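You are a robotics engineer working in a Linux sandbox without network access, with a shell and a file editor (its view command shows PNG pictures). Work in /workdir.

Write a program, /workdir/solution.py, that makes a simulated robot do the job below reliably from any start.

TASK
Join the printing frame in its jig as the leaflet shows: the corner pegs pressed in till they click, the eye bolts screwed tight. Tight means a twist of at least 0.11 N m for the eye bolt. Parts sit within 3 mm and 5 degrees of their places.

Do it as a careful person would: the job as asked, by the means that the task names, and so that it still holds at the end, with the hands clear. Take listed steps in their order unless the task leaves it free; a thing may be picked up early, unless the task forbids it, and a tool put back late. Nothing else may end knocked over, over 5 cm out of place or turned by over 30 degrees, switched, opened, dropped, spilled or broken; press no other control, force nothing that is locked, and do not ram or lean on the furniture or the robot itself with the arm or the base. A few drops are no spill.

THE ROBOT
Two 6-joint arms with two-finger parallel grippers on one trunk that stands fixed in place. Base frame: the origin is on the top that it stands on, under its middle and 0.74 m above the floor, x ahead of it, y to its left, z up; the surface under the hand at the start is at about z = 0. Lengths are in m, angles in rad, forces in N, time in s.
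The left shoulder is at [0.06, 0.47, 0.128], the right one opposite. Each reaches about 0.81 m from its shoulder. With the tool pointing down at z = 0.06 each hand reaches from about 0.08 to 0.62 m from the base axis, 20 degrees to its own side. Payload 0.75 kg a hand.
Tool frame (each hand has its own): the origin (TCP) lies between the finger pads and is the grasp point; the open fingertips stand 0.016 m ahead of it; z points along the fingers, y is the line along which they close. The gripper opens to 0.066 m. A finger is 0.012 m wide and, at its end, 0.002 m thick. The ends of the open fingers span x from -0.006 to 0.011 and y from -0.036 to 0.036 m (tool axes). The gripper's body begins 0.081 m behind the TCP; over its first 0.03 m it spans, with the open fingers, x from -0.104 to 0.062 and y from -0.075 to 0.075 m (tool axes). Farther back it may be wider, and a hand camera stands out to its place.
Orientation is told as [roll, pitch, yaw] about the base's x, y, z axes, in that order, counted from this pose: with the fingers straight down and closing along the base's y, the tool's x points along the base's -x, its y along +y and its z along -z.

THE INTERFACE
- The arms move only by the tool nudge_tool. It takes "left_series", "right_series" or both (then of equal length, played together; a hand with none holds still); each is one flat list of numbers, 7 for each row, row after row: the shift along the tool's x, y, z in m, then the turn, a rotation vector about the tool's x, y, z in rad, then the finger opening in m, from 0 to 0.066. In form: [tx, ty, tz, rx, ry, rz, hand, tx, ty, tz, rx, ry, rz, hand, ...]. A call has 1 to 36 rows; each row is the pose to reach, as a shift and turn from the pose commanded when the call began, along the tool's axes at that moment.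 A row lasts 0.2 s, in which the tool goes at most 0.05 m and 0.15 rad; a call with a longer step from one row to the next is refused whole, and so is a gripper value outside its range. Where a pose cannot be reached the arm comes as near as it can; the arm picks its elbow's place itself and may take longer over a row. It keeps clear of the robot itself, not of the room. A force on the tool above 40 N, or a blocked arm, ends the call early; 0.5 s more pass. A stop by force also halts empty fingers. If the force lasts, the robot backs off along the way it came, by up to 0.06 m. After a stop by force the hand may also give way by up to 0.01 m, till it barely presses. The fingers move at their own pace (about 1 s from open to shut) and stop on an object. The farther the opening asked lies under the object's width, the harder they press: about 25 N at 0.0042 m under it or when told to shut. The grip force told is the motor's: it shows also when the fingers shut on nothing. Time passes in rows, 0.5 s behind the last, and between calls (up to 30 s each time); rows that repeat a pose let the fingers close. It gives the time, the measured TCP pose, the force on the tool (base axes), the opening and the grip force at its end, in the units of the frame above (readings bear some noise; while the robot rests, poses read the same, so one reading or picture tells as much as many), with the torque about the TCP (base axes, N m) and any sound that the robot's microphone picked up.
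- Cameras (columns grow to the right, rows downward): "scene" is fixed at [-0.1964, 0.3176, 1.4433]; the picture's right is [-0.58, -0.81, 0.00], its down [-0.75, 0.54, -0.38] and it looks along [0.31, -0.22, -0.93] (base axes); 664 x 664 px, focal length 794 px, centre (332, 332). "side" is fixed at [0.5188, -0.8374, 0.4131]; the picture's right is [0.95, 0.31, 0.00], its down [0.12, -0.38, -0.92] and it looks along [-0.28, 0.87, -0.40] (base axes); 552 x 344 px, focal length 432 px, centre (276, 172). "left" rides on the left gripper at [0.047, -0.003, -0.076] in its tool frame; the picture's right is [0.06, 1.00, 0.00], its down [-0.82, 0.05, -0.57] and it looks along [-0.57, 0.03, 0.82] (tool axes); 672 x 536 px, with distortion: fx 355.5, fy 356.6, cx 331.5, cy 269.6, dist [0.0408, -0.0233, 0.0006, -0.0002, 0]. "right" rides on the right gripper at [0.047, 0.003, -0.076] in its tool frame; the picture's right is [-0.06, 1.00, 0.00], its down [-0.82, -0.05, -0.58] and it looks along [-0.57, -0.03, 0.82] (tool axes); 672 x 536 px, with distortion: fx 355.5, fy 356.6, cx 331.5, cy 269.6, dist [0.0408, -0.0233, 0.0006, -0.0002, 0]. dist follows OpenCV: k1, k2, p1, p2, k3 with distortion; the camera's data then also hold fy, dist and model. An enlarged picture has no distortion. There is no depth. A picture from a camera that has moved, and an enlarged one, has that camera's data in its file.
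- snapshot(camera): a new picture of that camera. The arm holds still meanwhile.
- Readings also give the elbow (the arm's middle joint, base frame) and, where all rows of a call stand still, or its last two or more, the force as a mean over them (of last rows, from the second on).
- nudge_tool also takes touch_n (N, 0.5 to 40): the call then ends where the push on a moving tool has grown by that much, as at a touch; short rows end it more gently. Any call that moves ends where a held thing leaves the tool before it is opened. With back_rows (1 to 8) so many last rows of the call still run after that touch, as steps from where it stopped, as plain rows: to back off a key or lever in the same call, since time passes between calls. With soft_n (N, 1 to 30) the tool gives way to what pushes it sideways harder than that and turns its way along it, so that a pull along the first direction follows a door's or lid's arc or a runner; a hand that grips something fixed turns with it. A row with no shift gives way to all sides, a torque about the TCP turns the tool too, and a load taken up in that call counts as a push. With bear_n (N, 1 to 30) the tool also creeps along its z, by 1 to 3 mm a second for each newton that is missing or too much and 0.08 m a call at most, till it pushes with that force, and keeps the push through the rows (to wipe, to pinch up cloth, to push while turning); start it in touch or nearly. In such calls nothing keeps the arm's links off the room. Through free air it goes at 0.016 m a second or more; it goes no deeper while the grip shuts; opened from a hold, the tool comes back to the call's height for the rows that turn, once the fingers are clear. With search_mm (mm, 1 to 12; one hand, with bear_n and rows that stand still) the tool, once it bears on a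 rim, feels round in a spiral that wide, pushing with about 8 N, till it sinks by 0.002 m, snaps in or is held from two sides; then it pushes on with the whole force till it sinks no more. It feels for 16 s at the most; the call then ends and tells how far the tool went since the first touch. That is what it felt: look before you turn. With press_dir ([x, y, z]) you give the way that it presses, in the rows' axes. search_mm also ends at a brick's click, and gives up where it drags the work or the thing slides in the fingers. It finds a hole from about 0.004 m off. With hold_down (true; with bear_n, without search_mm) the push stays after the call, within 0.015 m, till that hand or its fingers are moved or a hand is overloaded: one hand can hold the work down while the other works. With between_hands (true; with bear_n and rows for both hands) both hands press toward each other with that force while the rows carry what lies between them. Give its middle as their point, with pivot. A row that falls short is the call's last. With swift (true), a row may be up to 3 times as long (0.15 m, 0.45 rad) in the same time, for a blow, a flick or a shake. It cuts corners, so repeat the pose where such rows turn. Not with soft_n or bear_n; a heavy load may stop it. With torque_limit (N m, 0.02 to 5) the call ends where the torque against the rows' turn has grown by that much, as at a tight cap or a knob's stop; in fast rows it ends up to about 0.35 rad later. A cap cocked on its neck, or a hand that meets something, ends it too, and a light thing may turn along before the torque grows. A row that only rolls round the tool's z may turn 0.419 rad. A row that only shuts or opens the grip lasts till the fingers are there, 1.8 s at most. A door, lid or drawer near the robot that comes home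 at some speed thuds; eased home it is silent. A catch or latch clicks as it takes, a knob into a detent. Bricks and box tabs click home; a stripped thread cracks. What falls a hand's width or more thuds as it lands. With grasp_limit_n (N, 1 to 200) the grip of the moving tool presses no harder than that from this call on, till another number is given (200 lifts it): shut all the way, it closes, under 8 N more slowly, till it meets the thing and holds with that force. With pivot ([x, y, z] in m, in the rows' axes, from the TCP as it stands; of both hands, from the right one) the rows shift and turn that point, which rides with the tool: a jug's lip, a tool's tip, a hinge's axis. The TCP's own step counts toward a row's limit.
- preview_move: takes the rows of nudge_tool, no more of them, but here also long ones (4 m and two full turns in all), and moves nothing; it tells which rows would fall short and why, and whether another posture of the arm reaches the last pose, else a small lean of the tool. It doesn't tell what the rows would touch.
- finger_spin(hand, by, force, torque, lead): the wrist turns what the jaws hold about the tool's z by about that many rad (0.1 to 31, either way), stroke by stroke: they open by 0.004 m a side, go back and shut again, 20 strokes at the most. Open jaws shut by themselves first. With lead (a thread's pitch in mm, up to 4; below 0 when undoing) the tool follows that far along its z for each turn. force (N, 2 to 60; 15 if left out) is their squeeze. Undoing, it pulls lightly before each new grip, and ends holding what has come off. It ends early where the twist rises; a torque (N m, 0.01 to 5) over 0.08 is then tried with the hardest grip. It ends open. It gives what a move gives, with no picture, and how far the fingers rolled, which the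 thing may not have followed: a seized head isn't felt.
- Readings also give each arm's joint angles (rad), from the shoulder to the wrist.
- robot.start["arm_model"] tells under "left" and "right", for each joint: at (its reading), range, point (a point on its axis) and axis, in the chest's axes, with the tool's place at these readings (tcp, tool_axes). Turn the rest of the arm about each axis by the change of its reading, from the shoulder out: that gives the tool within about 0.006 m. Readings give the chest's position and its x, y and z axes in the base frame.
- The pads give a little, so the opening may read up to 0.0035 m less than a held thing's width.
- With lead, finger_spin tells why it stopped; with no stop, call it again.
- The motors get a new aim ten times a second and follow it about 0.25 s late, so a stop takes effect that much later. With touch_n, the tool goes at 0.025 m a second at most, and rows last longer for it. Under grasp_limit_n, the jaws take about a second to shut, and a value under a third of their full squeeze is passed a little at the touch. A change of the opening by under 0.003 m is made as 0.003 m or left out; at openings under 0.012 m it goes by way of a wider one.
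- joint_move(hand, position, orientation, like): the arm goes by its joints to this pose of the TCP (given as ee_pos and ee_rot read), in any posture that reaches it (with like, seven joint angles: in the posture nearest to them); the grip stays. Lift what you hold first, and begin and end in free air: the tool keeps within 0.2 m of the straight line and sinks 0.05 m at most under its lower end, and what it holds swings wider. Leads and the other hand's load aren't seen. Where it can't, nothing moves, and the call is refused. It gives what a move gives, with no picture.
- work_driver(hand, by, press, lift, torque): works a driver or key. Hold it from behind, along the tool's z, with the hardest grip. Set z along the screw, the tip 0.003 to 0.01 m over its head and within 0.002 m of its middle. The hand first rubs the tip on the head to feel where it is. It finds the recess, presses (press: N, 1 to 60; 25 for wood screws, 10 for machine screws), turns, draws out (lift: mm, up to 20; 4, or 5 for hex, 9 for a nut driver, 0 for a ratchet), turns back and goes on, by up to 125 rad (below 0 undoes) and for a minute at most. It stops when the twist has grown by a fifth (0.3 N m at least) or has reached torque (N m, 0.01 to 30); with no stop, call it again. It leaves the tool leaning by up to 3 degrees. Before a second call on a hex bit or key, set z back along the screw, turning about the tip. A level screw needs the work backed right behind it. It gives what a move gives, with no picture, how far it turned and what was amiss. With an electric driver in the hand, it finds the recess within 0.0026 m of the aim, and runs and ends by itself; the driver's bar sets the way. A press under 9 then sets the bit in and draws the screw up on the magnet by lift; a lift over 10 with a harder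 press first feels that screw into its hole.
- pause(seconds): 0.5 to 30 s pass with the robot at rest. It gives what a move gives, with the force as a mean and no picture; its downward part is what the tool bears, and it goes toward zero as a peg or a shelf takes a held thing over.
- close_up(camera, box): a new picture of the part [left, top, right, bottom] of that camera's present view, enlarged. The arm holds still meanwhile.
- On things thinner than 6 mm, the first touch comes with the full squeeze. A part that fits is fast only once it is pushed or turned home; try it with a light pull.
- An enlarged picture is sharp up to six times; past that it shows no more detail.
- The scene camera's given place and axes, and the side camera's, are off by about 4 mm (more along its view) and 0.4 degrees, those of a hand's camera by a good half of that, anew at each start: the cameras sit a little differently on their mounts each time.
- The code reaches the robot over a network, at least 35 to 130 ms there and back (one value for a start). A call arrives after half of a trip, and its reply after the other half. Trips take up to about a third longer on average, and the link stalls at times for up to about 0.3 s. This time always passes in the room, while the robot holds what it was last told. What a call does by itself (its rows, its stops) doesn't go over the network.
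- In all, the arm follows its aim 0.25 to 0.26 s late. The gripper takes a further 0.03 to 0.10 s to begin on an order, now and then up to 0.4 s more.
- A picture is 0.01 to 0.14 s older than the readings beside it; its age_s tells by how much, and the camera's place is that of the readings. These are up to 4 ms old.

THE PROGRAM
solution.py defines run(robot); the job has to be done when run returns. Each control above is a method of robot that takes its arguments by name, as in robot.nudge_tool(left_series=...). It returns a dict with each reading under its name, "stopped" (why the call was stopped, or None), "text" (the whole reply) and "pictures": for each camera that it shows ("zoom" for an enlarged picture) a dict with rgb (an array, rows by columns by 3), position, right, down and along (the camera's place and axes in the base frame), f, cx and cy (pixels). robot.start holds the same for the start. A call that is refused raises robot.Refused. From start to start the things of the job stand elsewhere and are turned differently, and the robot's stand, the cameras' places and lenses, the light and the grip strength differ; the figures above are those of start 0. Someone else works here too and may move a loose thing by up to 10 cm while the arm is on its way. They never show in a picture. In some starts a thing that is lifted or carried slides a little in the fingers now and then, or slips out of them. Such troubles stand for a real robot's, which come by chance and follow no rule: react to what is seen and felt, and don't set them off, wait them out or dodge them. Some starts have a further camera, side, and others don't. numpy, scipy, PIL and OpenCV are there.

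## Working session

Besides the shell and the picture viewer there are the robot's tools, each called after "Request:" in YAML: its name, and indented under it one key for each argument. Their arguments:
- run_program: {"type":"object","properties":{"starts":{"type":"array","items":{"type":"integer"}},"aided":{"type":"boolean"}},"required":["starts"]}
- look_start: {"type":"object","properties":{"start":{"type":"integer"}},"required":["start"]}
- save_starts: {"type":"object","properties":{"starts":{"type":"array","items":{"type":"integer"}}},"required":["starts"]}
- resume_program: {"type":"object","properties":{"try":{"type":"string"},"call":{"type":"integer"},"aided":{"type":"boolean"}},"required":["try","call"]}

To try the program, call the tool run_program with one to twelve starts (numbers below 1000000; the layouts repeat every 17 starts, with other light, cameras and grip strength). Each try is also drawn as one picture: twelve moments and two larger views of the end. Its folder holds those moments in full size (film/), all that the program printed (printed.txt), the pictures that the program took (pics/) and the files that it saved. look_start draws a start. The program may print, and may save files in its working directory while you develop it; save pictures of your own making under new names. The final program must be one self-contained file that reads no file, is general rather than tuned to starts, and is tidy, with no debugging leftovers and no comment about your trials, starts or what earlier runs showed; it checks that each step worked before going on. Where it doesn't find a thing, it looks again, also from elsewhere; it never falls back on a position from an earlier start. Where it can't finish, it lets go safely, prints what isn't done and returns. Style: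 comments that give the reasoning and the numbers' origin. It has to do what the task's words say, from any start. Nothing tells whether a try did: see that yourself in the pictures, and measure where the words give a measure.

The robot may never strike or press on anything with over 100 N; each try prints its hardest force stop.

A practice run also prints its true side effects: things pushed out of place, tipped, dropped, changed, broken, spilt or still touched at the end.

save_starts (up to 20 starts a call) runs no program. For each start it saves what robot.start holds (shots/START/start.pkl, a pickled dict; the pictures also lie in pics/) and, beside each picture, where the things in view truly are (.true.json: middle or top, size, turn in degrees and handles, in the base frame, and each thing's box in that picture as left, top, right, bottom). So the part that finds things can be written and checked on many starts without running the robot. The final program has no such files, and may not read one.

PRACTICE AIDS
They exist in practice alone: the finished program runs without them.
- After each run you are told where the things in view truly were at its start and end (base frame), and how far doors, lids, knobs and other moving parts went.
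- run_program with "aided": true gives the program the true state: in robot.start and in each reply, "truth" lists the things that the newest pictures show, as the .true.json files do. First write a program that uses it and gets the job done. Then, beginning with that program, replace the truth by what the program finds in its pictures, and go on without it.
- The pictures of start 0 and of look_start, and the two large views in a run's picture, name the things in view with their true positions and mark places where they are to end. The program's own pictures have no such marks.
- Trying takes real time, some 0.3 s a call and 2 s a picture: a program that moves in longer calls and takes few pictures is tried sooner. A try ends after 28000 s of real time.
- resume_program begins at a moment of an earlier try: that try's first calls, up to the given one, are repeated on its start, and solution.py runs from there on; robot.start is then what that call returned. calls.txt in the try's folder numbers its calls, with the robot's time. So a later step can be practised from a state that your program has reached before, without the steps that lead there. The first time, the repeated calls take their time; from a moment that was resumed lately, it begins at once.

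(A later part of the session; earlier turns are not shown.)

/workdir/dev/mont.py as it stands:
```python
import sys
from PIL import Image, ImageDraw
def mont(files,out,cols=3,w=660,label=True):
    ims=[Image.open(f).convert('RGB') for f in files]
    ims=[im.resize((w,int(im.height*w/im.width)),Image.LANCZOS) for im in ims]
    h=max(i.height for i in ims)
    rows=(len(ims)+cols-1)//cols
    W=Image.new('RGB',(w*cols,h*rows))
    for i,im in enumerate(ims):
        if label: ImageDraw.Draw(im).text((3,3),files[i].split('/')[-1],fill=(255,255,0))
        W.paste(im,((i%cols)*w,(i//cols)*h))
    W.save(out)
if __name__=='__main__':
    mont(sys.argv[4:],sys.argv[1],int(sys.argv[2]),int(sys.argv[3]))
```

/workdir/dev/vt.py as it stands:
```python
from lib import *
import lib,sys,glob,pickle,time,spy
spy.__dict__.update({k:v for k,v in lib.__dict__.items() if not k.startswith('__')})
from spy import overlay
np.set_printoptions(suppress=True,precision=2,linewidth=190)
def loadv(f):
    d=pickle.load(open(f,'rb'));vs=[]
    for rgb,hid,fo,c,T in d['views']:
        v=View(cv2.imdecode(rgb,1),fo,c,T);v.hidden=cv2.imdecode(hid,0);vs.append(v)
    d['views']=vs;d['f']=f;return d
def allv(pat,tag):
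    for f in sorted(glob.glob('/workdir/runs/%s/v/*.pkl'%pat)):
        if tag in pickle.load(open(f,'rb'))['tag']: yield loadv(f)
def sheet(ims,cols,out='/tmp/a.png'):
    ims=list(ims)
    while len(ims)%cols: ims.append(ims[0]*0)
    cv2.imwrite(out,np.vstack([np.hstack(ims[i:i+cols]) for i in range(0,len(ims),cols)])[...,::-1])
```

```bash
cd /workdir/dev; cat parts/k_handle.py
```

```text
# ---------------------------------------------------------------- handling a thing

class Handler(Lookout):
    def dismiss(self, thing, why):
        """Give up a find; it will count for less if it is made again."""
        self.room.things.remove(thing)
        self.room.refuted.append(thing)
        raise Setback(f"a {thing.kind} {why}")

    def visit(self, thing, distance):
        arm = self.hover(thing.middle, distance) or self.dismiss(thing, "seems to be out of reach")
        self.examine(arm, thing)

    def examine(self, arm, thing):
        """Look at a thing that rests, and correct its pose. Earlier pictures of it count as well
        if they agree, on a pose in which it touches something."""
        shape, room = thing.shape, self.room

        def free(T):
            """The gap to what is nearest; a false fit often lies inside another thing."""
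            return room.clearance(moved_balls(T, shape.balls), [thing, *room.fixed])

        views = [view for view in self.views(arm, thing) if shape.in_sight(thing.T, view) > 0.2]
        T, merit, _ = shape.refit(thing.T, views) if views else (None, 0, 0)
        if merit < shape.LEAST or merit < shape.LEAST + 0.4 and free(T) < -0.006:
            self.dismiss(thing, "isn't where it was")
        if thing.views and norm(carry(T, shape.middle) - thing.middle) < 0.02:
            joint, worth, _ = shape.refit(T, views + thing.views)
            if worth > 0.8 * min(merit, thing.merit) and abs(free(joint)) < 0.0035:
                T, merit, views = joint, worth, views + thing.views
        thing.T, thing.merit, thing.views = T, merit, views[:2] + views[2:][-1:]
        if thing.kind in SMALL and not thing.askew:
            # Its distance from the camera is the least sure; on level ground that is known.
            head, under = carry(T, Z * shape.HEAD), room.relief(thing.points)
            lack, ray = under.max() + shape.HEAD_HEIGHT - head[2], views[0].eye - head
            if np.ptp(under) == 0 and abs(lack) < 0.005:
                thing.T = shift(ray * lack / ray[2]) @ T

    def drag(self, thing):
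        """Draw a thing into the open under the shut fingers, pressing with a few newtons."""
        choice = Planner(self.room, self.arms, thing).drag()
        if choice is None:
            raise Setback(f"there is no way to move a {thing.kind}")
        arm, H, way = choice
        self.room.tried.append(shift(way) @ H)
        self.use(arm)
        arm.opening = 0.0
        arm.travel(above(H))
        arm.look()
        arm.settle(above(H, 0.015), 0.001)
        H = above(H, -0.003)
        short = arm.lower(H, firm=7)
        self.room.things.remove(thing)
        for share in np.linspace(0.15, 1, 7):
            arm.step(shift(way * share) @ above(H, short), False, 4 * (short > 0.001))
            if norm(arm.read("force")) > 15:
                break
        raise Setback(f"a {thing.kind} had to be drawn into the open")

    def take(self, thing, plan):
        """Pick the thing up by the hold that plan() chooses, and lift it."""
        if thing.askew or thing.merit < 0.85:
            self.visit(thing, 0.07)
        for _ in range(4):
            hold, before = plan(), thing.T
            if hold is None:
                self.visit(thing, 0.06)
                hold, before = plan() or self.drag(thing), thing.T
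            arm = hold.arm
            self.use(arm)
            arm.opening = hold.opening
            arm.travel(above(thing.T @ hold.grasp))
            self.examine(arm, thing)
            if thing.kind == "peg":  # its roll means nothing, so the grasp keeps the old one
                thing.T = pose(swing(before[:3, 2], thing.T[:3, 2]) @ before[:3, :3],
                               thing.T[:3, 3])
            change = gap(before @ hold.grasp, thing.T @ hold.grasp)
            if (np.abs(change) < np.repeat([0.003, 0.15], 3)).all():
                break
        else:
            raise Setback(f"a {thing.kind} won't lie still")
        H = thing.T @ hold.grasp
        if thing.kind in SMALL:  # keep the planned tilt, which has room
            H[:3, :3] = turn(Z * gap(before, thing.T)[5]) @ (before @ hold.grasp)[:3, :3]
        self.room.tried.append(H)
        thing.views, way = [], way_out(H)
        arm.step(shift(way * 0.025) @ H)
        arm.settle(shift(way * 0.019) @ H, 0.001)
        if arm.lower(shift(way * 0.003) @ H, 0.006, way=way) > 0.004:
            raise Setback(f"something is in the way beside a {thing.kind}")
        arm.settle(H)
        if arm.borne:  # the fingertips stand on the ground: ease off, so that they can slide
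            arm.rise(0.0003)
        width = arm.grip(0)
        # Fingers aimed at a shank may meet the head or the collar instead, which does as well.
        if not hold.width - 0.0035 < width < max(hold.width + 0.0035, 0.018):
            arm.grip(hold.opening)
            raise Setback(f"the fingers missed a {thing.kind}")
        arm.hold(thing, inv(arm.hand) @ thing.T)
        arm.in_hand[1, 3] -= (arm.in_hand @ hold.grasp)[1, 3]  # the fingers centre it
        self.room.things.remove(thing)
        arm.rise(0.012)
        arm.step(above(H))
        return hold

    def check_hold(self, arm, *guesses):
        """See how the held thing sits now: it may have slid down or tipped between the fingers,
        or be at one of the guessed poses. Gives the views."""
        thing, shape = arm.held, arm.held.shape
        thing.T = arm.hand @ arm.in_hand
        views = self.views(arm, thing)
        H, fits = arm.hand, []
        axes, lever = H[:3, :3].T, thing.middle - H[:3, 3]
        basis = np.block([[axes, 0 * axes], [np.cross(axes, lever), axes]]).T * shape.GRIPPED
        tips = np.array([0, 0.07, -0.07, 0.15, -0.15, 0.25, -0.25]) * (1 + (thing.kind in SMALL))
        for tip, drop in itertools.product(tips, (0, 0.004, 0.008)):
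            start = above(H, -drop) @ pose(turn(Y * tip)) @ arm.in_hand
            fits.append(shape.fit_held(start, views, basis))
            if fits[0][1] > (0.95 if thing.kind == "peg" else 1.4):
                break
        fits += [shape.fit_held(T, views, basis) for T in guesses]
        for _ in range(2):
            fits = [shape.fit_held(T, views, basis) for T in shape.likenesses(best_of(fits)[0])]
        thing.T, thing.merit, _ = best_of(fits)
        arm.in_hand = inv(H) @ thing.T
        return views

    def bring(self, hold, goals):
        """Carry the held thing over its goal, the right way up even if it has tipped in the hand;
        another of the goals may then suit better. Gives the hold as it ends, and the views."""
        arm, planner = hold.arm, Planner(self.room, self.arms, hold.arm.held)
        for _ in range(3):
            if hold is None or tilt_of(hold.goal @ inv(arm.in_hand)) > STEEPEST + 0.08:
                break
            arm.travel(above(hold.goal @ inv(arm.in_hand)))
            views = self.check_hold(arm)
            hold = hold._replace(grasp=inv(arm.in_hand))
            true = between(arm.held.T[:3, 2], hold.goal[:3, 2]) < 0.08
            if true and arm.ease(hold.goal @ hold.grasp) > -0.05:
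                return hold, views
            hold = next(planner.leaves(goals, [hold]), None)
        raise Setback(f"a {arm.held.kind} has tipped in the fingers")

    def insert(self, arm, goal):
        """Lower a held peg or bolt into its hole; gives whether it went in far enough to stand.

        A peg that is caught on the rim feels round for the hole, and again for the lower bar's,
        which draws the two into line. A bolt would only tip in the fingers, so it is set lightly.
        A hand that sinks and yet strays by over 6 mm shows that the peg has tipped, too.
        """
        H, depth, peg = goal @ inv(arm.in_hand), arm.held.shape.ENTRY, arm.held.kind == "peg"
        arm.step(above(H, depth + 0.007))
        arm.settle(above(H, depth + 0.003), 0.0006)
        short, strayed = arm.lower(H, firm=12 if peg else 8), False
        for _ in range(4):
            if peg and short > 0.0015 and not strayed:
                arm.feel(6, 4)
                short, strayed = gap(H, arm.hand)[2], norm(gap(H, arm.hand)[:2]) > 0.0062
        if short < depth - 0.004 and not strayed:
            return True
        # It may have slid down in the fingers instead; a bolt that has bitten mustn't be pulled.
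        self.check_hold(arm, goal)
        miss = norm(gap(goal, arm.held.T)[:5] * (1, 1, 1, 0.03, 0.03))
        if arm.held.merit > 0.8 and miss < 0.0035:
            return True
        arm.rise(depth - short + 0.008)
        return False

    def seat_bar(self, arm, goal):
        """Lower a bar between the jig's stops, which leave it a millimetre all round.

        Where one end catches, the bar tips in the fingers; it is then eased toward its low end,
        which pushes a long bar there out to its stop, and the caught end is tried to either side.
        Pressed down, it comes level by itself. Now and then it is lifted and set 3.5 mm over, so
        that the other end goes in first: it may be that end's long bar that lies too far in.
        """
        R, place = (goal @ inv(arm.in_hand))[:3, :3], goal
        shifts = [(1.2, 0), (2, 0.8), (2, -0.8), (3.5, 0), (2, 0), (2.8, 1.6), (2, -1.6), (3.5, 0),
                  (2.5, 0), (2, 2.4), (2, -2.4), (0, 0)]  # mm along it and aside, after each try

        def hand_at(T):
            return pose(T[:3, :3] @ goal[:3, :3].T @ R, (T @ inv(arm.in_hand))[:3, 3])

        arm.step(above(hand_at(goal), STOP - BOARD + 0.008))
        arm.settle(above(hand_at(goal), STOP - BOARD + 0.003), 0.0006)
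        for along, aside in np.divide(shifts, 1000):
            left = arm.lower(above(hand_at(place), -0.001))
            self.check_hold(arm, goal)
            slope = arm.held.T[2, 0]
            if arm.held.T[2, 3] - goal[2, 3] < 0.003 and abs(slope) < 0.025:
                return
            high = np.sign(slope) * (abs(slope) > 0.025)  # which end is up
            if along > 0.003:
                high, left = high or 1, left + LAP
                arm.rise(LAP + 0.003)
            place = goal @ flat(-along * high, aside / (1 + abs(high)), 0, high * aside / 0.18)
            arm.step(above(hand_at(place), left + 0.003), free=False)
        raise Setback(f"a {arm.held.kind} won't go into the jig")

    def let_go(self, arm, opening):
        thing, arm.held = arm.held, None
        thing.T = arm.hand @ arm.in_hand
        self.room.things.append(thing)
        arm.grip(max(opening, arm.width + 0.006))
        H = arm.hand
        for height in (0.008, 0.02, HOVER):
            arm.step(shift(way_out(H) * height) @ H, free=False)

    def lay_down(self, hold, check=True):
        arm, thing = hold.arm, hold.arm.held
        H = hold.goal @ hold.grasp
        arm.travel(above(H))
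        arm.step(above(H, 0.02))
        arm.lower(H, 0.004, 10)
        self.let_go(arm, hold.release)
        thing.T = hold.goal
        if check:
            self.examine(arm, thing)

    def fetch(self, thing, goals):
        """Take the thing by a hold that serves at one of the goals, after stopovers if need be."""
        planner = Planner(self.room, self.arms, thing)
        for _ in range(4):
            hold = self.take(thing, lambda: planner.direct(goals) or planner.by_stopover(goals))
            if any(hold.goal is goal for goal in goals):
                return hold
            self.lay_down(hold)
        raise Setback(f"a {thing.kind} can't be brought to its place")

    def put_aside(self, arm):
        """Get the hand up and clear; what it still holds is laid down, as level as can be."""
        thing, arm.held = arm.held, None
        arm.rise(0)
        if thing and arm.grip(0) < 0.0015:
            thing = None
        if not thing and arm.width > arm.opening + 0.002:  # it has shut on something else
            arm.grip(arm.width + 0.008)
        for _ in range(6):
            if (arm.hand[2, 3] < 0.08 or arm.borne) and arm.ease(above(arm.hand, 0.015)) > -0.07:
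                arm.rise(0.015)
        if thing:
            arm.hold(thing, arm.in_hand)
            self.check_hold(arm)
            along = 2 if thing.kind in SMALL else 0
            hands = [upright((0, 0, 0), 0, tilt) for tilt in np.linspace(-0.6, 0.5, 23)]
            T = min((H @ arm.in_hand for H in hands), key=lambda T: abs(T[2, along]))
            T = thing.shape.grounded(turn(-Z * heading(T[:3, along])) @ T[:3, :3])
            lowest = min(0, (T @ inv(arm.in_hand))[2, 3] - 0.005)
            hold = Hold(0, arm, inv(arm.in_hand), arm.width + 0.002, 0, None, 0)
            hold = Planner(self.room, self.arms, thing).stopover([hold], above(T, -lowest))
            if hold is None:
                raise Setback(f"there is no room to lay a {thing.kind} down")
            self.lay_down(hold, check=False)

    def recover(self):
        lost = [arm.hand[:3, 3] for arm in self.arms if arm.held]
        for arm in sorted(self.arms, key=lambda arm: arm.hand[2, 3]):
            self.put_aside(arm)
        self.recount(lost)

    def retire(self):
        """End with the hands empty, open and clear of everything."""
        for arm in sorted(self.arms, key=lambda arm: arm.hand[2, 3]):
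            try:
                self.put_aside(arm)
                arm.fold()
            except Setback as setback:
                print(f"Setback: {setback}.")
```

```bash
cd /workdir/runs/046_start312/pics; ls *_left.png | sort -n | tr '\n' ' '; cd /workdir/dev; P=../runs/046_start312/pics; ./py mont.py /tmp/a.png 4 400 $P/123_left.png $P/124_zoom.png $(ls $P/*_left.png $P/*_zoom.png | awk -F/ '{print $NF}' | sort -n | awk -F_ '$1>700 && $1<1400' | grep -A1 left | grep -v '^--' | sed "s#^#$P/#"); cat rp.py
```

```text
000_left.png 034_left.png 038_left.png 042_left.png 075_left.png 123_left.png 803_left.png 835_left.png 926_left.png 1336_left.png 1364_left.png 1395_left.png 2169_left.png 2199_left.png 2292_left.png 2907_left.png 2931_left.png 3035_left.png 3723_left.png 3746_left.png 3848_left.png 4532_left.png 4555_left.png 4654_left.png 5393_left.png 5416_left.png 5446_left.png 5815_left.png 5840_left.png 5924_left.png 6341_left.png 6366_left.png 6396_left.png 6871_left.png 6897_left.png 6979_left.png 7786_left.png """replay helpers for runs without spy"""
from vt import *
import json,os
def pic(run,n):
    f=glob.glob(f'/workdir/runs/{run}/pics/{n:03d}_*.json')[0];d=json.load(open(f));d['rgb']=cv2.imread(f[:-4]+'png')[...,::-1];return View.of(d)
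def surveys(run):
    out=[]
    for f in sorted(glob.glob(f'/workdir/runs/{run}/pics/*_zoom.json'),key=lambda f:int(os.path.basename(f).split('_')[0])):
        out.append(int(os.path.basename(f).split('_')[0]))
    return [n for n in out if all(n+k in out for k in range(9))]
def plan_at(run,n,eye=None):
    vs=[pic(run,n+k) for k in range(9)]
    eye=vs[0].eye.copy() if eye is None else eye
    plan=plan_view(eye,(-0.06,-0.8),(0.8,0.86),0.0006)
    for v in vs: v.T[:3,3]=eye;paste(plan,v)
    return plan
def room_of(run):
    S=surveys(run);plan=plan_at(run,S[0]);room=Room([np.array([.06,y,.128]) for y in(.47,-.47)]);room.chart(plan);room.spot(plan);room.finish_chart();return room,plan,S
```

View /tmp/a.png

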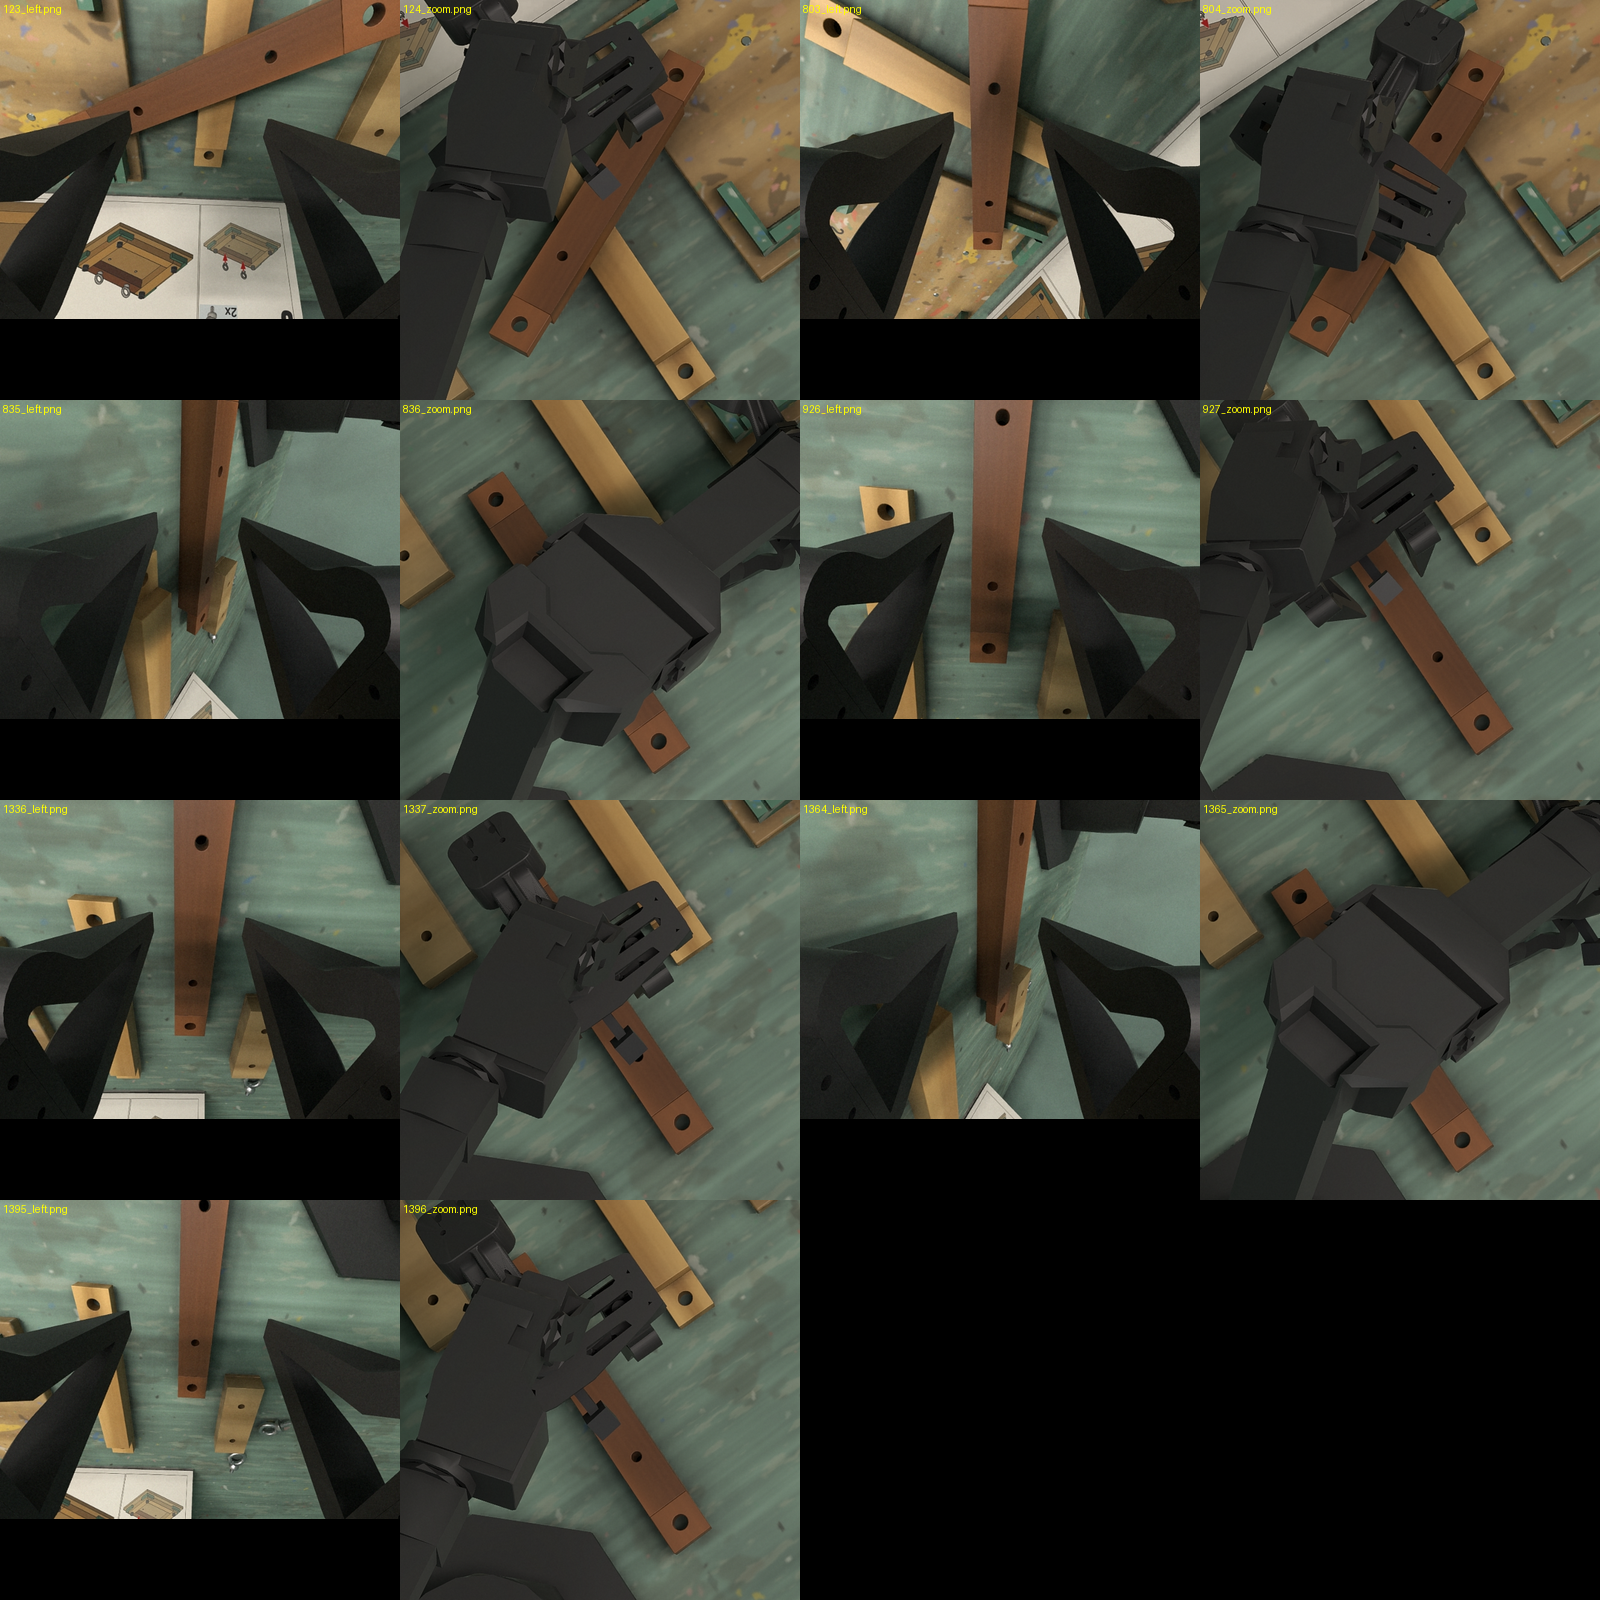

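```bash
cd /workdir
cat > solution.py <<'E'
import numpy as np
def show(tag,r):
    print(tag,r['left_ee_pos'],r['left_ee_rot'],r['left_force'],r['left_wrist_torque'],r['left_width'],r['left_gripper_force'])
def pics(robot):
    robot.snapshot(camera='left')
    robot.snapshot(camera='side')
def run(robot):
    r=robot.start;show('start',r)
    pics(robot)
    w=r['left_width']+0.011
    show('open',robot.nudge_tool(left_series=[0,0,0,0,0,0,w]*2))
    pics(robot)
    for d in (0.008,0.012):
        show('back',robot.nudge_tool(left_series=[0,0,-d,0,0,0,w]*2))
        pics(robot)
E
sed -n '/^class Bar/,/^class /p' dev/parts/d_shapes.py
```

```text
class Bar(Shape):
    """A bar that is dropped may land on any of its four long faces."""
    LEAST, SURE = 1.15, 1.42  # even with the wrong face up, 80 % of its edges may be met

    def __init__(self, blocks, holes):
        super().__init__(blocks, holes)
        # For each quarter turn: the axes in which it then stands level, and its shape in them.
        self.faces = [(np.eye(4), Shape(blocks, holes))]
        for quarter in (1, 2, 3):
            T = self.grounded(turn(X * quarter * np.pi / 2))
            rolled = [Block(*carry(T, block.corners[[0, -1]])) for block in blocks]
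            through = [(x, 0, max(block.top_at(x) for block in rolled), r)
                       for x, _, _, r in holes if quarter == 2]
            self.faces.append((inv(T), Shape(rolled, through)))

    def quarter(self, T):
        return int(round(np.arctan2(T[2, 1], T[2, 2]) / (np.pi / 2)))

    def leans(self, T):
        return between(T[2, :3] @ self.faces[self.quarter(T)][0][:3, :3], Z) > 0.02

    def likenesses(self, T):
        """Its long edges outvote its ends and holes, so a fit may be off along them."""
        return [T @ shift(X * along) for along in (0, 0.006, -0.006, 0.012, -0.012)]

    def find(self, views, near, askew):
        """The best fit from poses round near, with each face up, and nearer or farther."""
        along, slack, fits = near[:3, 0], self.slack(askew), []
        sight = unit(views[-1].eye - near[:3, 3])
        steps = [np.r_[sight * depth, along * roll + np.cross(Z, along) * pitch]
                 for depth in np.arange(-2, 4) * 0.007
                 for roll in (0, 0.3, -0.3) for pitch in (0, 0.07, -0.07)]
        for quarter in range(4):
            centred = near @ shift(self.middle) @ pose(turn(X * quarter * np.pi / 2))
            starts = [nudged(centred, step) @ shift(-self.middle) for step in steps]
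            T = best_of(self.fit(start, views, slack) for start in starts)[0]
            fits += [self.fit(start, views, slack) for start in self.likenesses(T)]
        return best_of(fits)

    def fit(self, start, views, slack):
        axes, shape = self.faces[self.quarter(start)]
        T, merit, sighted = shape.fit(start @ axes, views, slack)
        return T @ inv(axes), merit, sighted


class Rims:
```

Request:
resume_program:
  try: "046_start312"
  call: 801
  aided: true

```text
start 312: the program ran to its end; ended at 329 s after 11 calls; force stops 0; side effects: none; picture: runs/047_start312/film.png
truly, at the start (base frame, m): pale long bar middle [0.303, 0.221, 0.012], turned -1.0 degrees; dark long bar middle [0.262, 0.278, 0.012], turned -2.0 degrees; short bar middle [0.178, -0.192, 0.012], turned -101.0 degrees; short bar middle [0.467, -0.266, 0.012], turned -119.0 degrees; corner peg middle [0.289, -0.43, 0.008], turned -157.0 degrees; corner peg middle [0.321, -0.171, 0.008], turned 123.0 degrees; corner peg middle [0.187, -0.267, 0.008], turned 12.0 degrees; corner peg middle [0.407, -0.165, 0.008], turned -20.0 degrees; eye bolt middle [0.446, 0.389, 0.007], turned -99.0 degrees; eye bolt middle [0.359, 0.428, 0.007], turned 46.0 degrees; frame leaflet middle [0.576, 0.114, 0.133], turned -90.0 degrees; eye bolt holder middle [0.335, 0.37, 0.012], turned -90.0 degrees; peg holder middle [0.335, -0.37, 0.015], turned -90.0 degrees
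truly, at the end (base frame, m): 
start [0.1617, 0.2586, 0.0316] [1.049, -0.066, 0.006] [-0.2, 0.8, -0.5] [0.05, 0.06, 0.03] 0.0292 33.0
open [0.1617, 0.2585, 0.0314] [1.049, -0.073, 0.011] [0.0, 0.4, -0.1] [0.05, 0.03, -0.02] 0.0401 0.1
back [0.1629, 0.253, 0.0344] [1.046, -0.077, 0.012] [-0.8, 2.1, 0.3] [-0.07, -0.04, -0.03] 0.0401 0.0
back [0.1621, 0.2428, 0.0403] [1.047, -0.078, 0.016] [-0.6, 2.3, 0.0] [-0.07, -0.02, -0.01] 0.0401 0.0
```

```bash
cd /workdir; cp data/solution_v11.py solution.py; cd dev; P=../runs/047_start312/pics; ls $P/*.png; ./py mont.py /tmp/a.png 4 450 $(ls $P/*_left.png | tail -4) $(ls $P/*_side.png | tail -4)
```

```text
../runs/047_start312/pics/832_left.png
../runs/047_start312/pics/833_side.png
../runs/047_start312/pics/835_left.png
../runs/047_start312/pics/836_side.png
../runs/047_start312/pics/838_left.png
../runs/047_start312/pics/839_side.png
../runs/047_start312/pics/841_left.png
../runs/047_start312/pics/842_side.png
```

View /tmp/a.png

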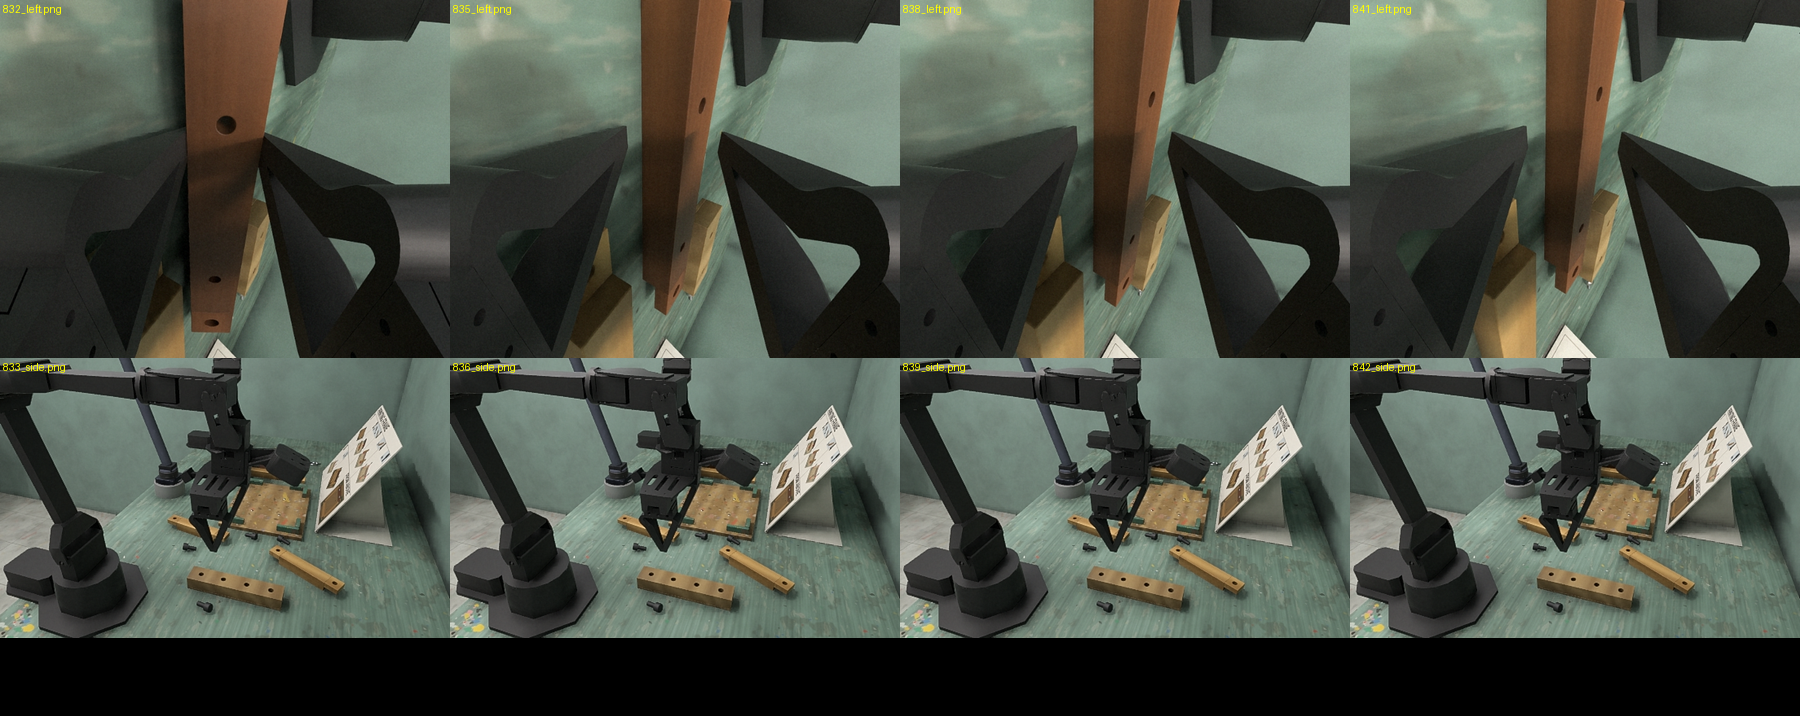

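```bash
cd /workdir; cd dev; cat x_drop.py; echo -----; cat x_job.py; echo -----; cat spy.py; echo ----; cat build.py ed.py
```

```text
_run=run
def run(robot):
    import sys,traceback,glob,time;sys.path.insert(0,'/workdir/dev');import spy
    st=spy.install(globals(),robot)
    rng=np.random.default_rng(int(time.time()*1000)%100000);drops=collections.Counter();f0=Arm.follow
    def follow(s,path):
        k=s.held and (s.held.kind if s.held.kind in SMALL else 'bar')
        if k and drops[k]<dict(bar=4,peg=2,bolt=2)[k] and rng.random()<.5 and not any(f.name=='put_aside' for f in traceback.extract_stack()):
            drops[k]+=1;f0(s,path[:max(1,int(len(path)*rng.uniform(.15,1)))]);spy.log('DROP',s.held.kind,s.hand[:3,3]*1e3)
            s.grip(OPEN);s.grip(0)
            if s.held: raise Setback('dropped')
        f0(s,path)
    Arm.follow=follow
    try:
        if robot.start['clock']>1:
            f=min(glob.glob('/workdir/runs/*/ck_*.pkl'),key=lambda f:abs(float(f.split('ck_')[1][:-4])-spy.key(robot.start)));print(f,spy.key(robot.start))
            job,todo=spy.load(globals(),robot,f)
            J=globals()['Job'];globals()['Job']=lambda r:job;spy.STATE['Job']=J
            if todo[0]=='work': spy.STATE['skip']=1
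        _run(robot)
    except Exception as e:
        spy.log(traceback.format_exc());print('END',repr(e))
    print('calls',st['calls'],'cpu %.0f'%time.process_time())
-----


_run=run
def run(robot):
    import sys,traceback,glob,time;sys.path.insert(0,'/workdir/dev');import spy
    st=spy.install(globals(),robot)
    try:
        if robot.start['clock']>1:
            f=min(glob.glob('/workdir/runs/*/ck_*.pkl'),key=lambda f:abs(float(f.split('ck_')[1][:-4])-spy.key(robot.start)));print(f,spy.key(robot.start))
            job,todo=spy.load(globals(),robot,f)
            J=globals()['Job'];globals()['Job']=lambda r:job;spy.STATE['Job']=J
            if todo[0]=='work': spy.STATE['skip']=1
        _run(robot)
    except Exception as e:
        spy.log(traceback.format_exc());print('END',repr(e))
    print('calls',st['calls'],'cpu %.0f'%time.process_time())
-----
"""dev logging: spy.install(globals(), robot)"""
import sys,time,pickle,os,traceback
import numpy as np,cv2
np.set_printoptions(suppress=True,precision=1,linewidth=200)
F=None;N=[0];STATE={}
def log(*a):
    print(*a,file=F,flush=True)
def install(G,robot,keep=True):
    global F
    F=open('log.txt','w');os.makedirs('v',exist_ok=True)
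    globals().update({k:v for k,v in G.items() if not k.startswith('__') and k not in('run','log')})
    calls=[0];state=STATE;state['G']=G
    for name in('nudge_tool','joint_move','snapshot','close_up','pause','finger_spin'):
        def w(f=getattr(robot,name),name=name):
            def g(**k):
                r=f(**k);calls[0]+=1
                if r.get('truth'): state['truth']=r['truth'];state.setdefault('all',{}).update({(t['name'],tuple(t.get('centre',()))):t for t in r['truth']})
                t=[l for l in r['text'].split('\n') if not l.startswith(('left_','right_','clock','chest','left joints allow','right joints allow'))]
                t=' '.join(t)
                if name not in('snapshot','close_up') and (r['stopped'] or any(x in t.lower() for x in('heard','sound','click','thud','crack','slid','slip'))): log('    TEXT#%d'%calls[0],t[:400])
                return r
            return g
        try: setattr(robot,name,w())
        except Exception as e: log('nowrap',e)
    def wrap_(cls,name,after=None,before=None):
        if not hasattr(cls,name): return
        f=getattr(cls,name)
        def g(*a,**k):
            c=before(*a,**k) if before else None
            r=f(*a,**k)
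            if after: after(r,c,*a,**k)
            return r
        setattr(cls,name,g)
    wrap_(Arm,'step',lambda r,c,s,T,free=True,push=0:log('      #%d %s'%(calls[0],'push%.0f'%push if push else 'step'),s.side[0],'z%.1f'%(T[2,3]*1e3),gap(T,s.hand)*1e3,'F',s.read('force'),'M%.0f'%(s.read('wrist_torque')[2]*100),'w%.1f'%(s.width*1e3),'' if free else '*'))
    wrap_(Arm,'learn',before=lambda s,c,n:log('    innov',s.side,gap(s.hand@s.mount,c)*1e3))
    wrap_(Arm,'grip',lambda r,c,s,o,**k:log('    #%d grip %.1f -> %.1f'%(calls[0],o*1e3,r*1e3),s.read('gripper_force'),'moved',gap(c,s.hand)*1e3),lambda s,*a,**k:s.hand)
    wrap_(Arm,'lower',lambda r,c,s,*a,**k:log('    lower left %.1f'%(r*1e3)))
    wrap_(Arm,'travel',before=lambda s,T,*a,**k:log('    #%d travel'%calls[0],s.side,T[:3,3]*1e3,'tilt %.2f'%tilt_of(T)))
    wrap_(Lookout,'views',lambda r,c,*a,**k:state.update(views=r))
    def shot(tag,shape,T,T0,arm):
        vs=state['views'];N[0]+=1;im=np.vstack([overlay(v,shape,T,300,1.25) for v in vs])
        cv2.putText(im,'%d %s'%(N[0],tag),(3,14),0,.45,(255,255,0));cv2.imwrite('v/%03d.jpg'%N[0],im[...,::-1])
        if keep: pickle.dump(dict(tag=tag,views=[(cv2.imencode('.png',v.rgb)[1],cv2.imencode('.png',v.hidden)[1],v.focal,v.centre,v.T) for v in vs],T=T,T0=T0,H=arm.hand,w=arm.width),open('v/%03d.pkl'%N[0],'wb'))
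        return N[0]
    for c in(Shape,Peg,EyeBolt): wrap_(c,'fit',lambda r,c,*a,**k:state.update(merit=r[1:],best=max(r[1],state.get('best',0)),n=state.get('n',0)+1))
    wrap_(EyeBolt,'fit_held',lambda r,c,*a,**k:state.update(merit=r[1:],n=state.get('n',0)+1))
    def examine(s,arm,t,*a,f=Handler.examine,**k):
        T0=t.T;state['n']=0
        try: return f(s,arm,t,*a,**k)
        finally: log('  examine',t.kind,gap(T0@shift(t.shape.middle),t.T@shift(t.shape.middle))*1e3,'merit %.2f/%.2f'%(t.merit,state['merit'][0]),'nv',len(t.views),'askew'*bool(t.askew),'n',state['n'],'v',shot('ex '+t.kind,t.shape,t.T,T0,arm))
    Handler.examine=examine
    def confirm(s,arm,p,f=Job.confirm):
        t=p.thing;T0=t.T;state['best']=0
        try: return f(s,arm,p)
        finally: log('  confirm',gap(T0,t.T)*1e3,'z%.1f'%(t.T[2,3]*1e3),'merit %.2f'%state['best'],'v',shot('cf '+t.kind,t.shape,t.T,T0,arm))
    Job.confirm=confirm
    wrap_(Job,'sight_hole',lambda r,c,s,p,*a:log('  hole',gap(c,p.T)[:2]*1e3),lambda s,p,*a:p.T)
    def pre(s,arm,*a): state['n']=0;return arm.in_hand
    wrap_(Handler,'check_hold',lambda r,g,s,arm,*a:log('  in hand',gap(np.eye(4),arm.in_hand@inv(g))*1e3,'merit %.2f %.2f'%state['merit'],'n',state['n'],'v',shot('in '+arm.held.kind,arm.held.shape,arm.hand@arm.in_hand,arm.hand@g,arm)),pre)
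    JF=open('joints.txt','w')
    wrap_(Arm,'step',lambda r,c,s,T,free=True,push=0:print(int(s.side=='left'),int(free),*['%.5f'%x for x in np.r_[c,s.true.solve(T),s.aim,s.q,s.chain.joints(s.read('joint angles')),s.trim.ravel(),s.read('force'),s.read('wrist_torque')]],file=JF,flush=True),lambda s,*a,**k:np.r_[s.q,s.aim])
    def truth(kind,p):
        n={'pale bar':'pale long bar','dark bar':'dark long bar','peg':'corner peg','bolt':'eye bolt'}.get(kind,kind)
        c=[t for t in state.get('truth',[]) if t['name']==n]
        if c: t=min(c,key=lambda t:norm(np.array(t['centre'])-p));return np.array(t['centre'])*1e3,(np.array(t['centre'])-p)*1e3,t.get('yaw'),t.get('tilt')
    wrap_(Handler,'take',lambda h,c,s,t,*a:log(' took',h.arm.side,h.width,'tilts %.2f %.2f'%(tilt_of(t.T@h.grasp),tilt_of(h.goal@h.grasp)),'to',h.goal[:3,3]*1e3),lambda s,t,*a:log(' #%d TAKE'%calls[0],t.kind,t.middle*1e3,'cpu %.0f'%time.process_time()))
    for n in('seat_bar','let_go','lay_down','lay_bar','set_small','press','recount','screw','stand_up','insert','put_aside','search','coax','drag','hover'):
        wrap_(Job,n,before=lambda *a,n=n,**k:log(' #%d %s'%(calls[0],n.upper()),getattr(a[1],'name','') if len(a)>1 else ''))
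    def recover(s,f=Job.recover):
        if state.pop('skip',0): return
        checkpoint(s,'recover');f(s)
        for t in s.room.things: log('    thing',t.kind,t.middle*1e3,'%.2f'%t.merit,t.mounted,truth(t.kind,t.middle))
    Job.recover=recover
    wrap_(Job,'set_small',before=lambda s,p:p.name in('far left peg','left eye bolt') and checkpoint(s,'work'))
    wrap_(Arm,'feel',lambda r,c,s,*a,**k:log('    bear',gap(c,s.hand)*1e3),lambda s,*a,**k:s.hand)
    wrap_(Arm,'send',lambda r,c,s,*a,**k:'torque_limit' in k and log('      #%d turn %.2f'%(calls[0],s.q[5]),'F',s.read('force'),'M',s.read('wrist_torque')*100,'w%.1f'%(s.width*1e3)))
    def keep_plan(v,c,s):
        state['plans']=state.get('plans',0)+1;pickle.dump(dict(views=[(cv2.imencode('.jpg',v.rgb,[1,97])[1],cv2.imencode('.png',v.hidden)[1],v.focal,v.centre,v.T)],truth=dict(state.get('all',{}))),open('plan%d.pkl'%state['plans'],'wb'))
    wrap_(Lookout,'survey',keep_plan,lambda s:state.update(all={}))
    def sb(s,*a): Exception.__init__(s,*a);log('#%d SETBACK'%calls[0],*a,'@',' < '.join(f.name for f in traceback.extract_stack()[::-1] if f.name not in('g','sb','examine','tb'))[:70])
    Setback.__init__=sb
    for n in('recover','prepare','work','inspect'):
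        def tb(s,f=getattr(Job,n)):
            try: return f(s)
            except Setback: raise
            except Exception: log('SETBACK CRASH',traceback.format_exc());raise
        setattr(Job,n,tb)
    def ins(s,f=Job.inspect):
        F0=G['fit_edges']
        def fe(sh,T0,*a,**k): r=F0(sh,T0,*a,**k);log('  final',gap(T0,r[0])[:2]*1e3,carry(inv(s.room.jig.T),r[0][:3,3])*1e3,'%.2f %.2f'%(r[1]/.6,r[2]));return r
        G['fit_edges']=fe
        try: f(s)
        finally: G['fit_edges']=F0
    Job.inspect=ins
    state['calls']=calls;state['truthof']=truth
    return state
def overlay(view,shape,T,size=400,pad=1.15,gamma=.7):
    if hasattr(shape,'faces'): a,shape=shape.faces[shape.quarter(T)];T=T@a
    m=carry(T,shape.middle);c=view.project(m);r=shape.radius*pad*view.scale(m)
    if r>330 and shape.radius>.05: r=336;c=np.array([336,268.])
    k=size/2/r
    M=np.array([[k,0,size/2-k*c[0]],[0,k,size/2-k*c[1]]])
    im=cv2.warpAffine(view.rgb,M,(size,size),flags=cv2.INTER_CUBIC);im=(255*(im/255.)**gamma).astype('u1')
    hid=cv2.warpAffine(view.hidden,M,(size,size),flags=0)>0;im[hid,2]=np.minimum(im[hid,2].astype(int)+40,255)
    if 0: s=shape.skins[FINE];e=s[abs((unit(s[:,3:])*unit(carry(inv(T),view.eye)-s[:,:3])).sum(1))<.13][::3]
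    else: e=shape.edges(carry(inv(T),view.eye))
    for u in np.clip((view.project(carry(T,e[:,:3]))-c)*k+size/2,-99,999): cv2.circle(im,(int(u[0]*16),int(u[1]*16)),14,(255,0,0),-1,cv2.LINE_AA,4)
    return im

def save(G,job,robot,name):
    class P(pickle.Pickler):
        def persistent_id(s,o):
            if o is robot: return ('robot',0)
            if isinstance(o,type) and o.__name__ in G and o.__module__==G['Arm'].__module__: return ('cls',o.__name__)
            if isinstance(o,G['Shape']): return ('shape',[k for k,v in G['SHAPES'].items() if v is o][0])
    P(open(name,'wb')).dump(job);log('CHECKPOINT',name,STATE['calls'])
def load(G,robot,name):
    class U(pickle.Unpickler):
        def persistent_load(s,p): return robot if p[0]=='robot' else G[p[1]] if p[0]=='cls' else G['SHAPES'][p[1]]
    return U(open(name,'rb')).load()
def key(r): return r['left_ee_pos'][1]+r['right_ee_pos'][1]+r['clock']/100
def checkpoint(job,*todo):
    r=job.robot.pause(seconds=.5);save(STATE['G'],(job,todo),job.robot,'ck_%.4f.pkl'%key(r));
----
import glob,sys
src=''.join(open(f).read() for f in sorted(glob.glob('/workdir/dev/parts/*.py')))
src=src.rstrip('\n')+'\n'
open('/workdir/dev/lib.py','w').write(src)
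if len(sys.argv)>1:
    extra=open(sys.argv[1]).read() if sys.argv[1]!='final' else ''
    open('/workdir/solution.py','w').write(src+extra)
import glob,re
def rep(old,new,count=1):
    hits=[f for f in glob.glob('/workdir/dev/parts/*.py') if old in open(f).read()]
    assert len(hits)==1,(hits,old[:80])
    s=open(hits[0]).read();assert count==0 or s.count(old)==count,(s.count(old),old[:80])
    open(hits[0],'w').write(s.replace(old,new))
def redef(name,new,cls=None):
    """replace a def/class (top level, or a method of cls) by new text"""
    for f in glob.glob('/workdir/dev/parts/*.py'):
        s=open(f).read();start=0
        if cls:
            m=re.search(r'^class %s\b'%cls,s,re.M)
            if not m: continue
            start=m.start()
        ind='    ' if cls else ''
        m=re.compile(r'^(%s@\w+\n)?%s(def|class) %s\b'%(ind,ind,name),re.M).search(s,start)
        if not m: continue
        e=re.compile(r'\n+(?=^ {0,%d}[^ \n])|\n*\Z'%len(ind),re.M).search(s,m.end())
        new=new.strip('\n')
        open(f,'w').write(s[:m.start()]+new+s[e.start():] if new else s[:m.start()]+s[e.end():]);return
    raise KeyError(name)
```

Request:
save_starts:
  starts: [312]

```text
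shots/312: start.pkl, pics/000_scene.true.json, pics/000_right.true.json, pics/000_left.true.json, pics/000_side.true.json
```

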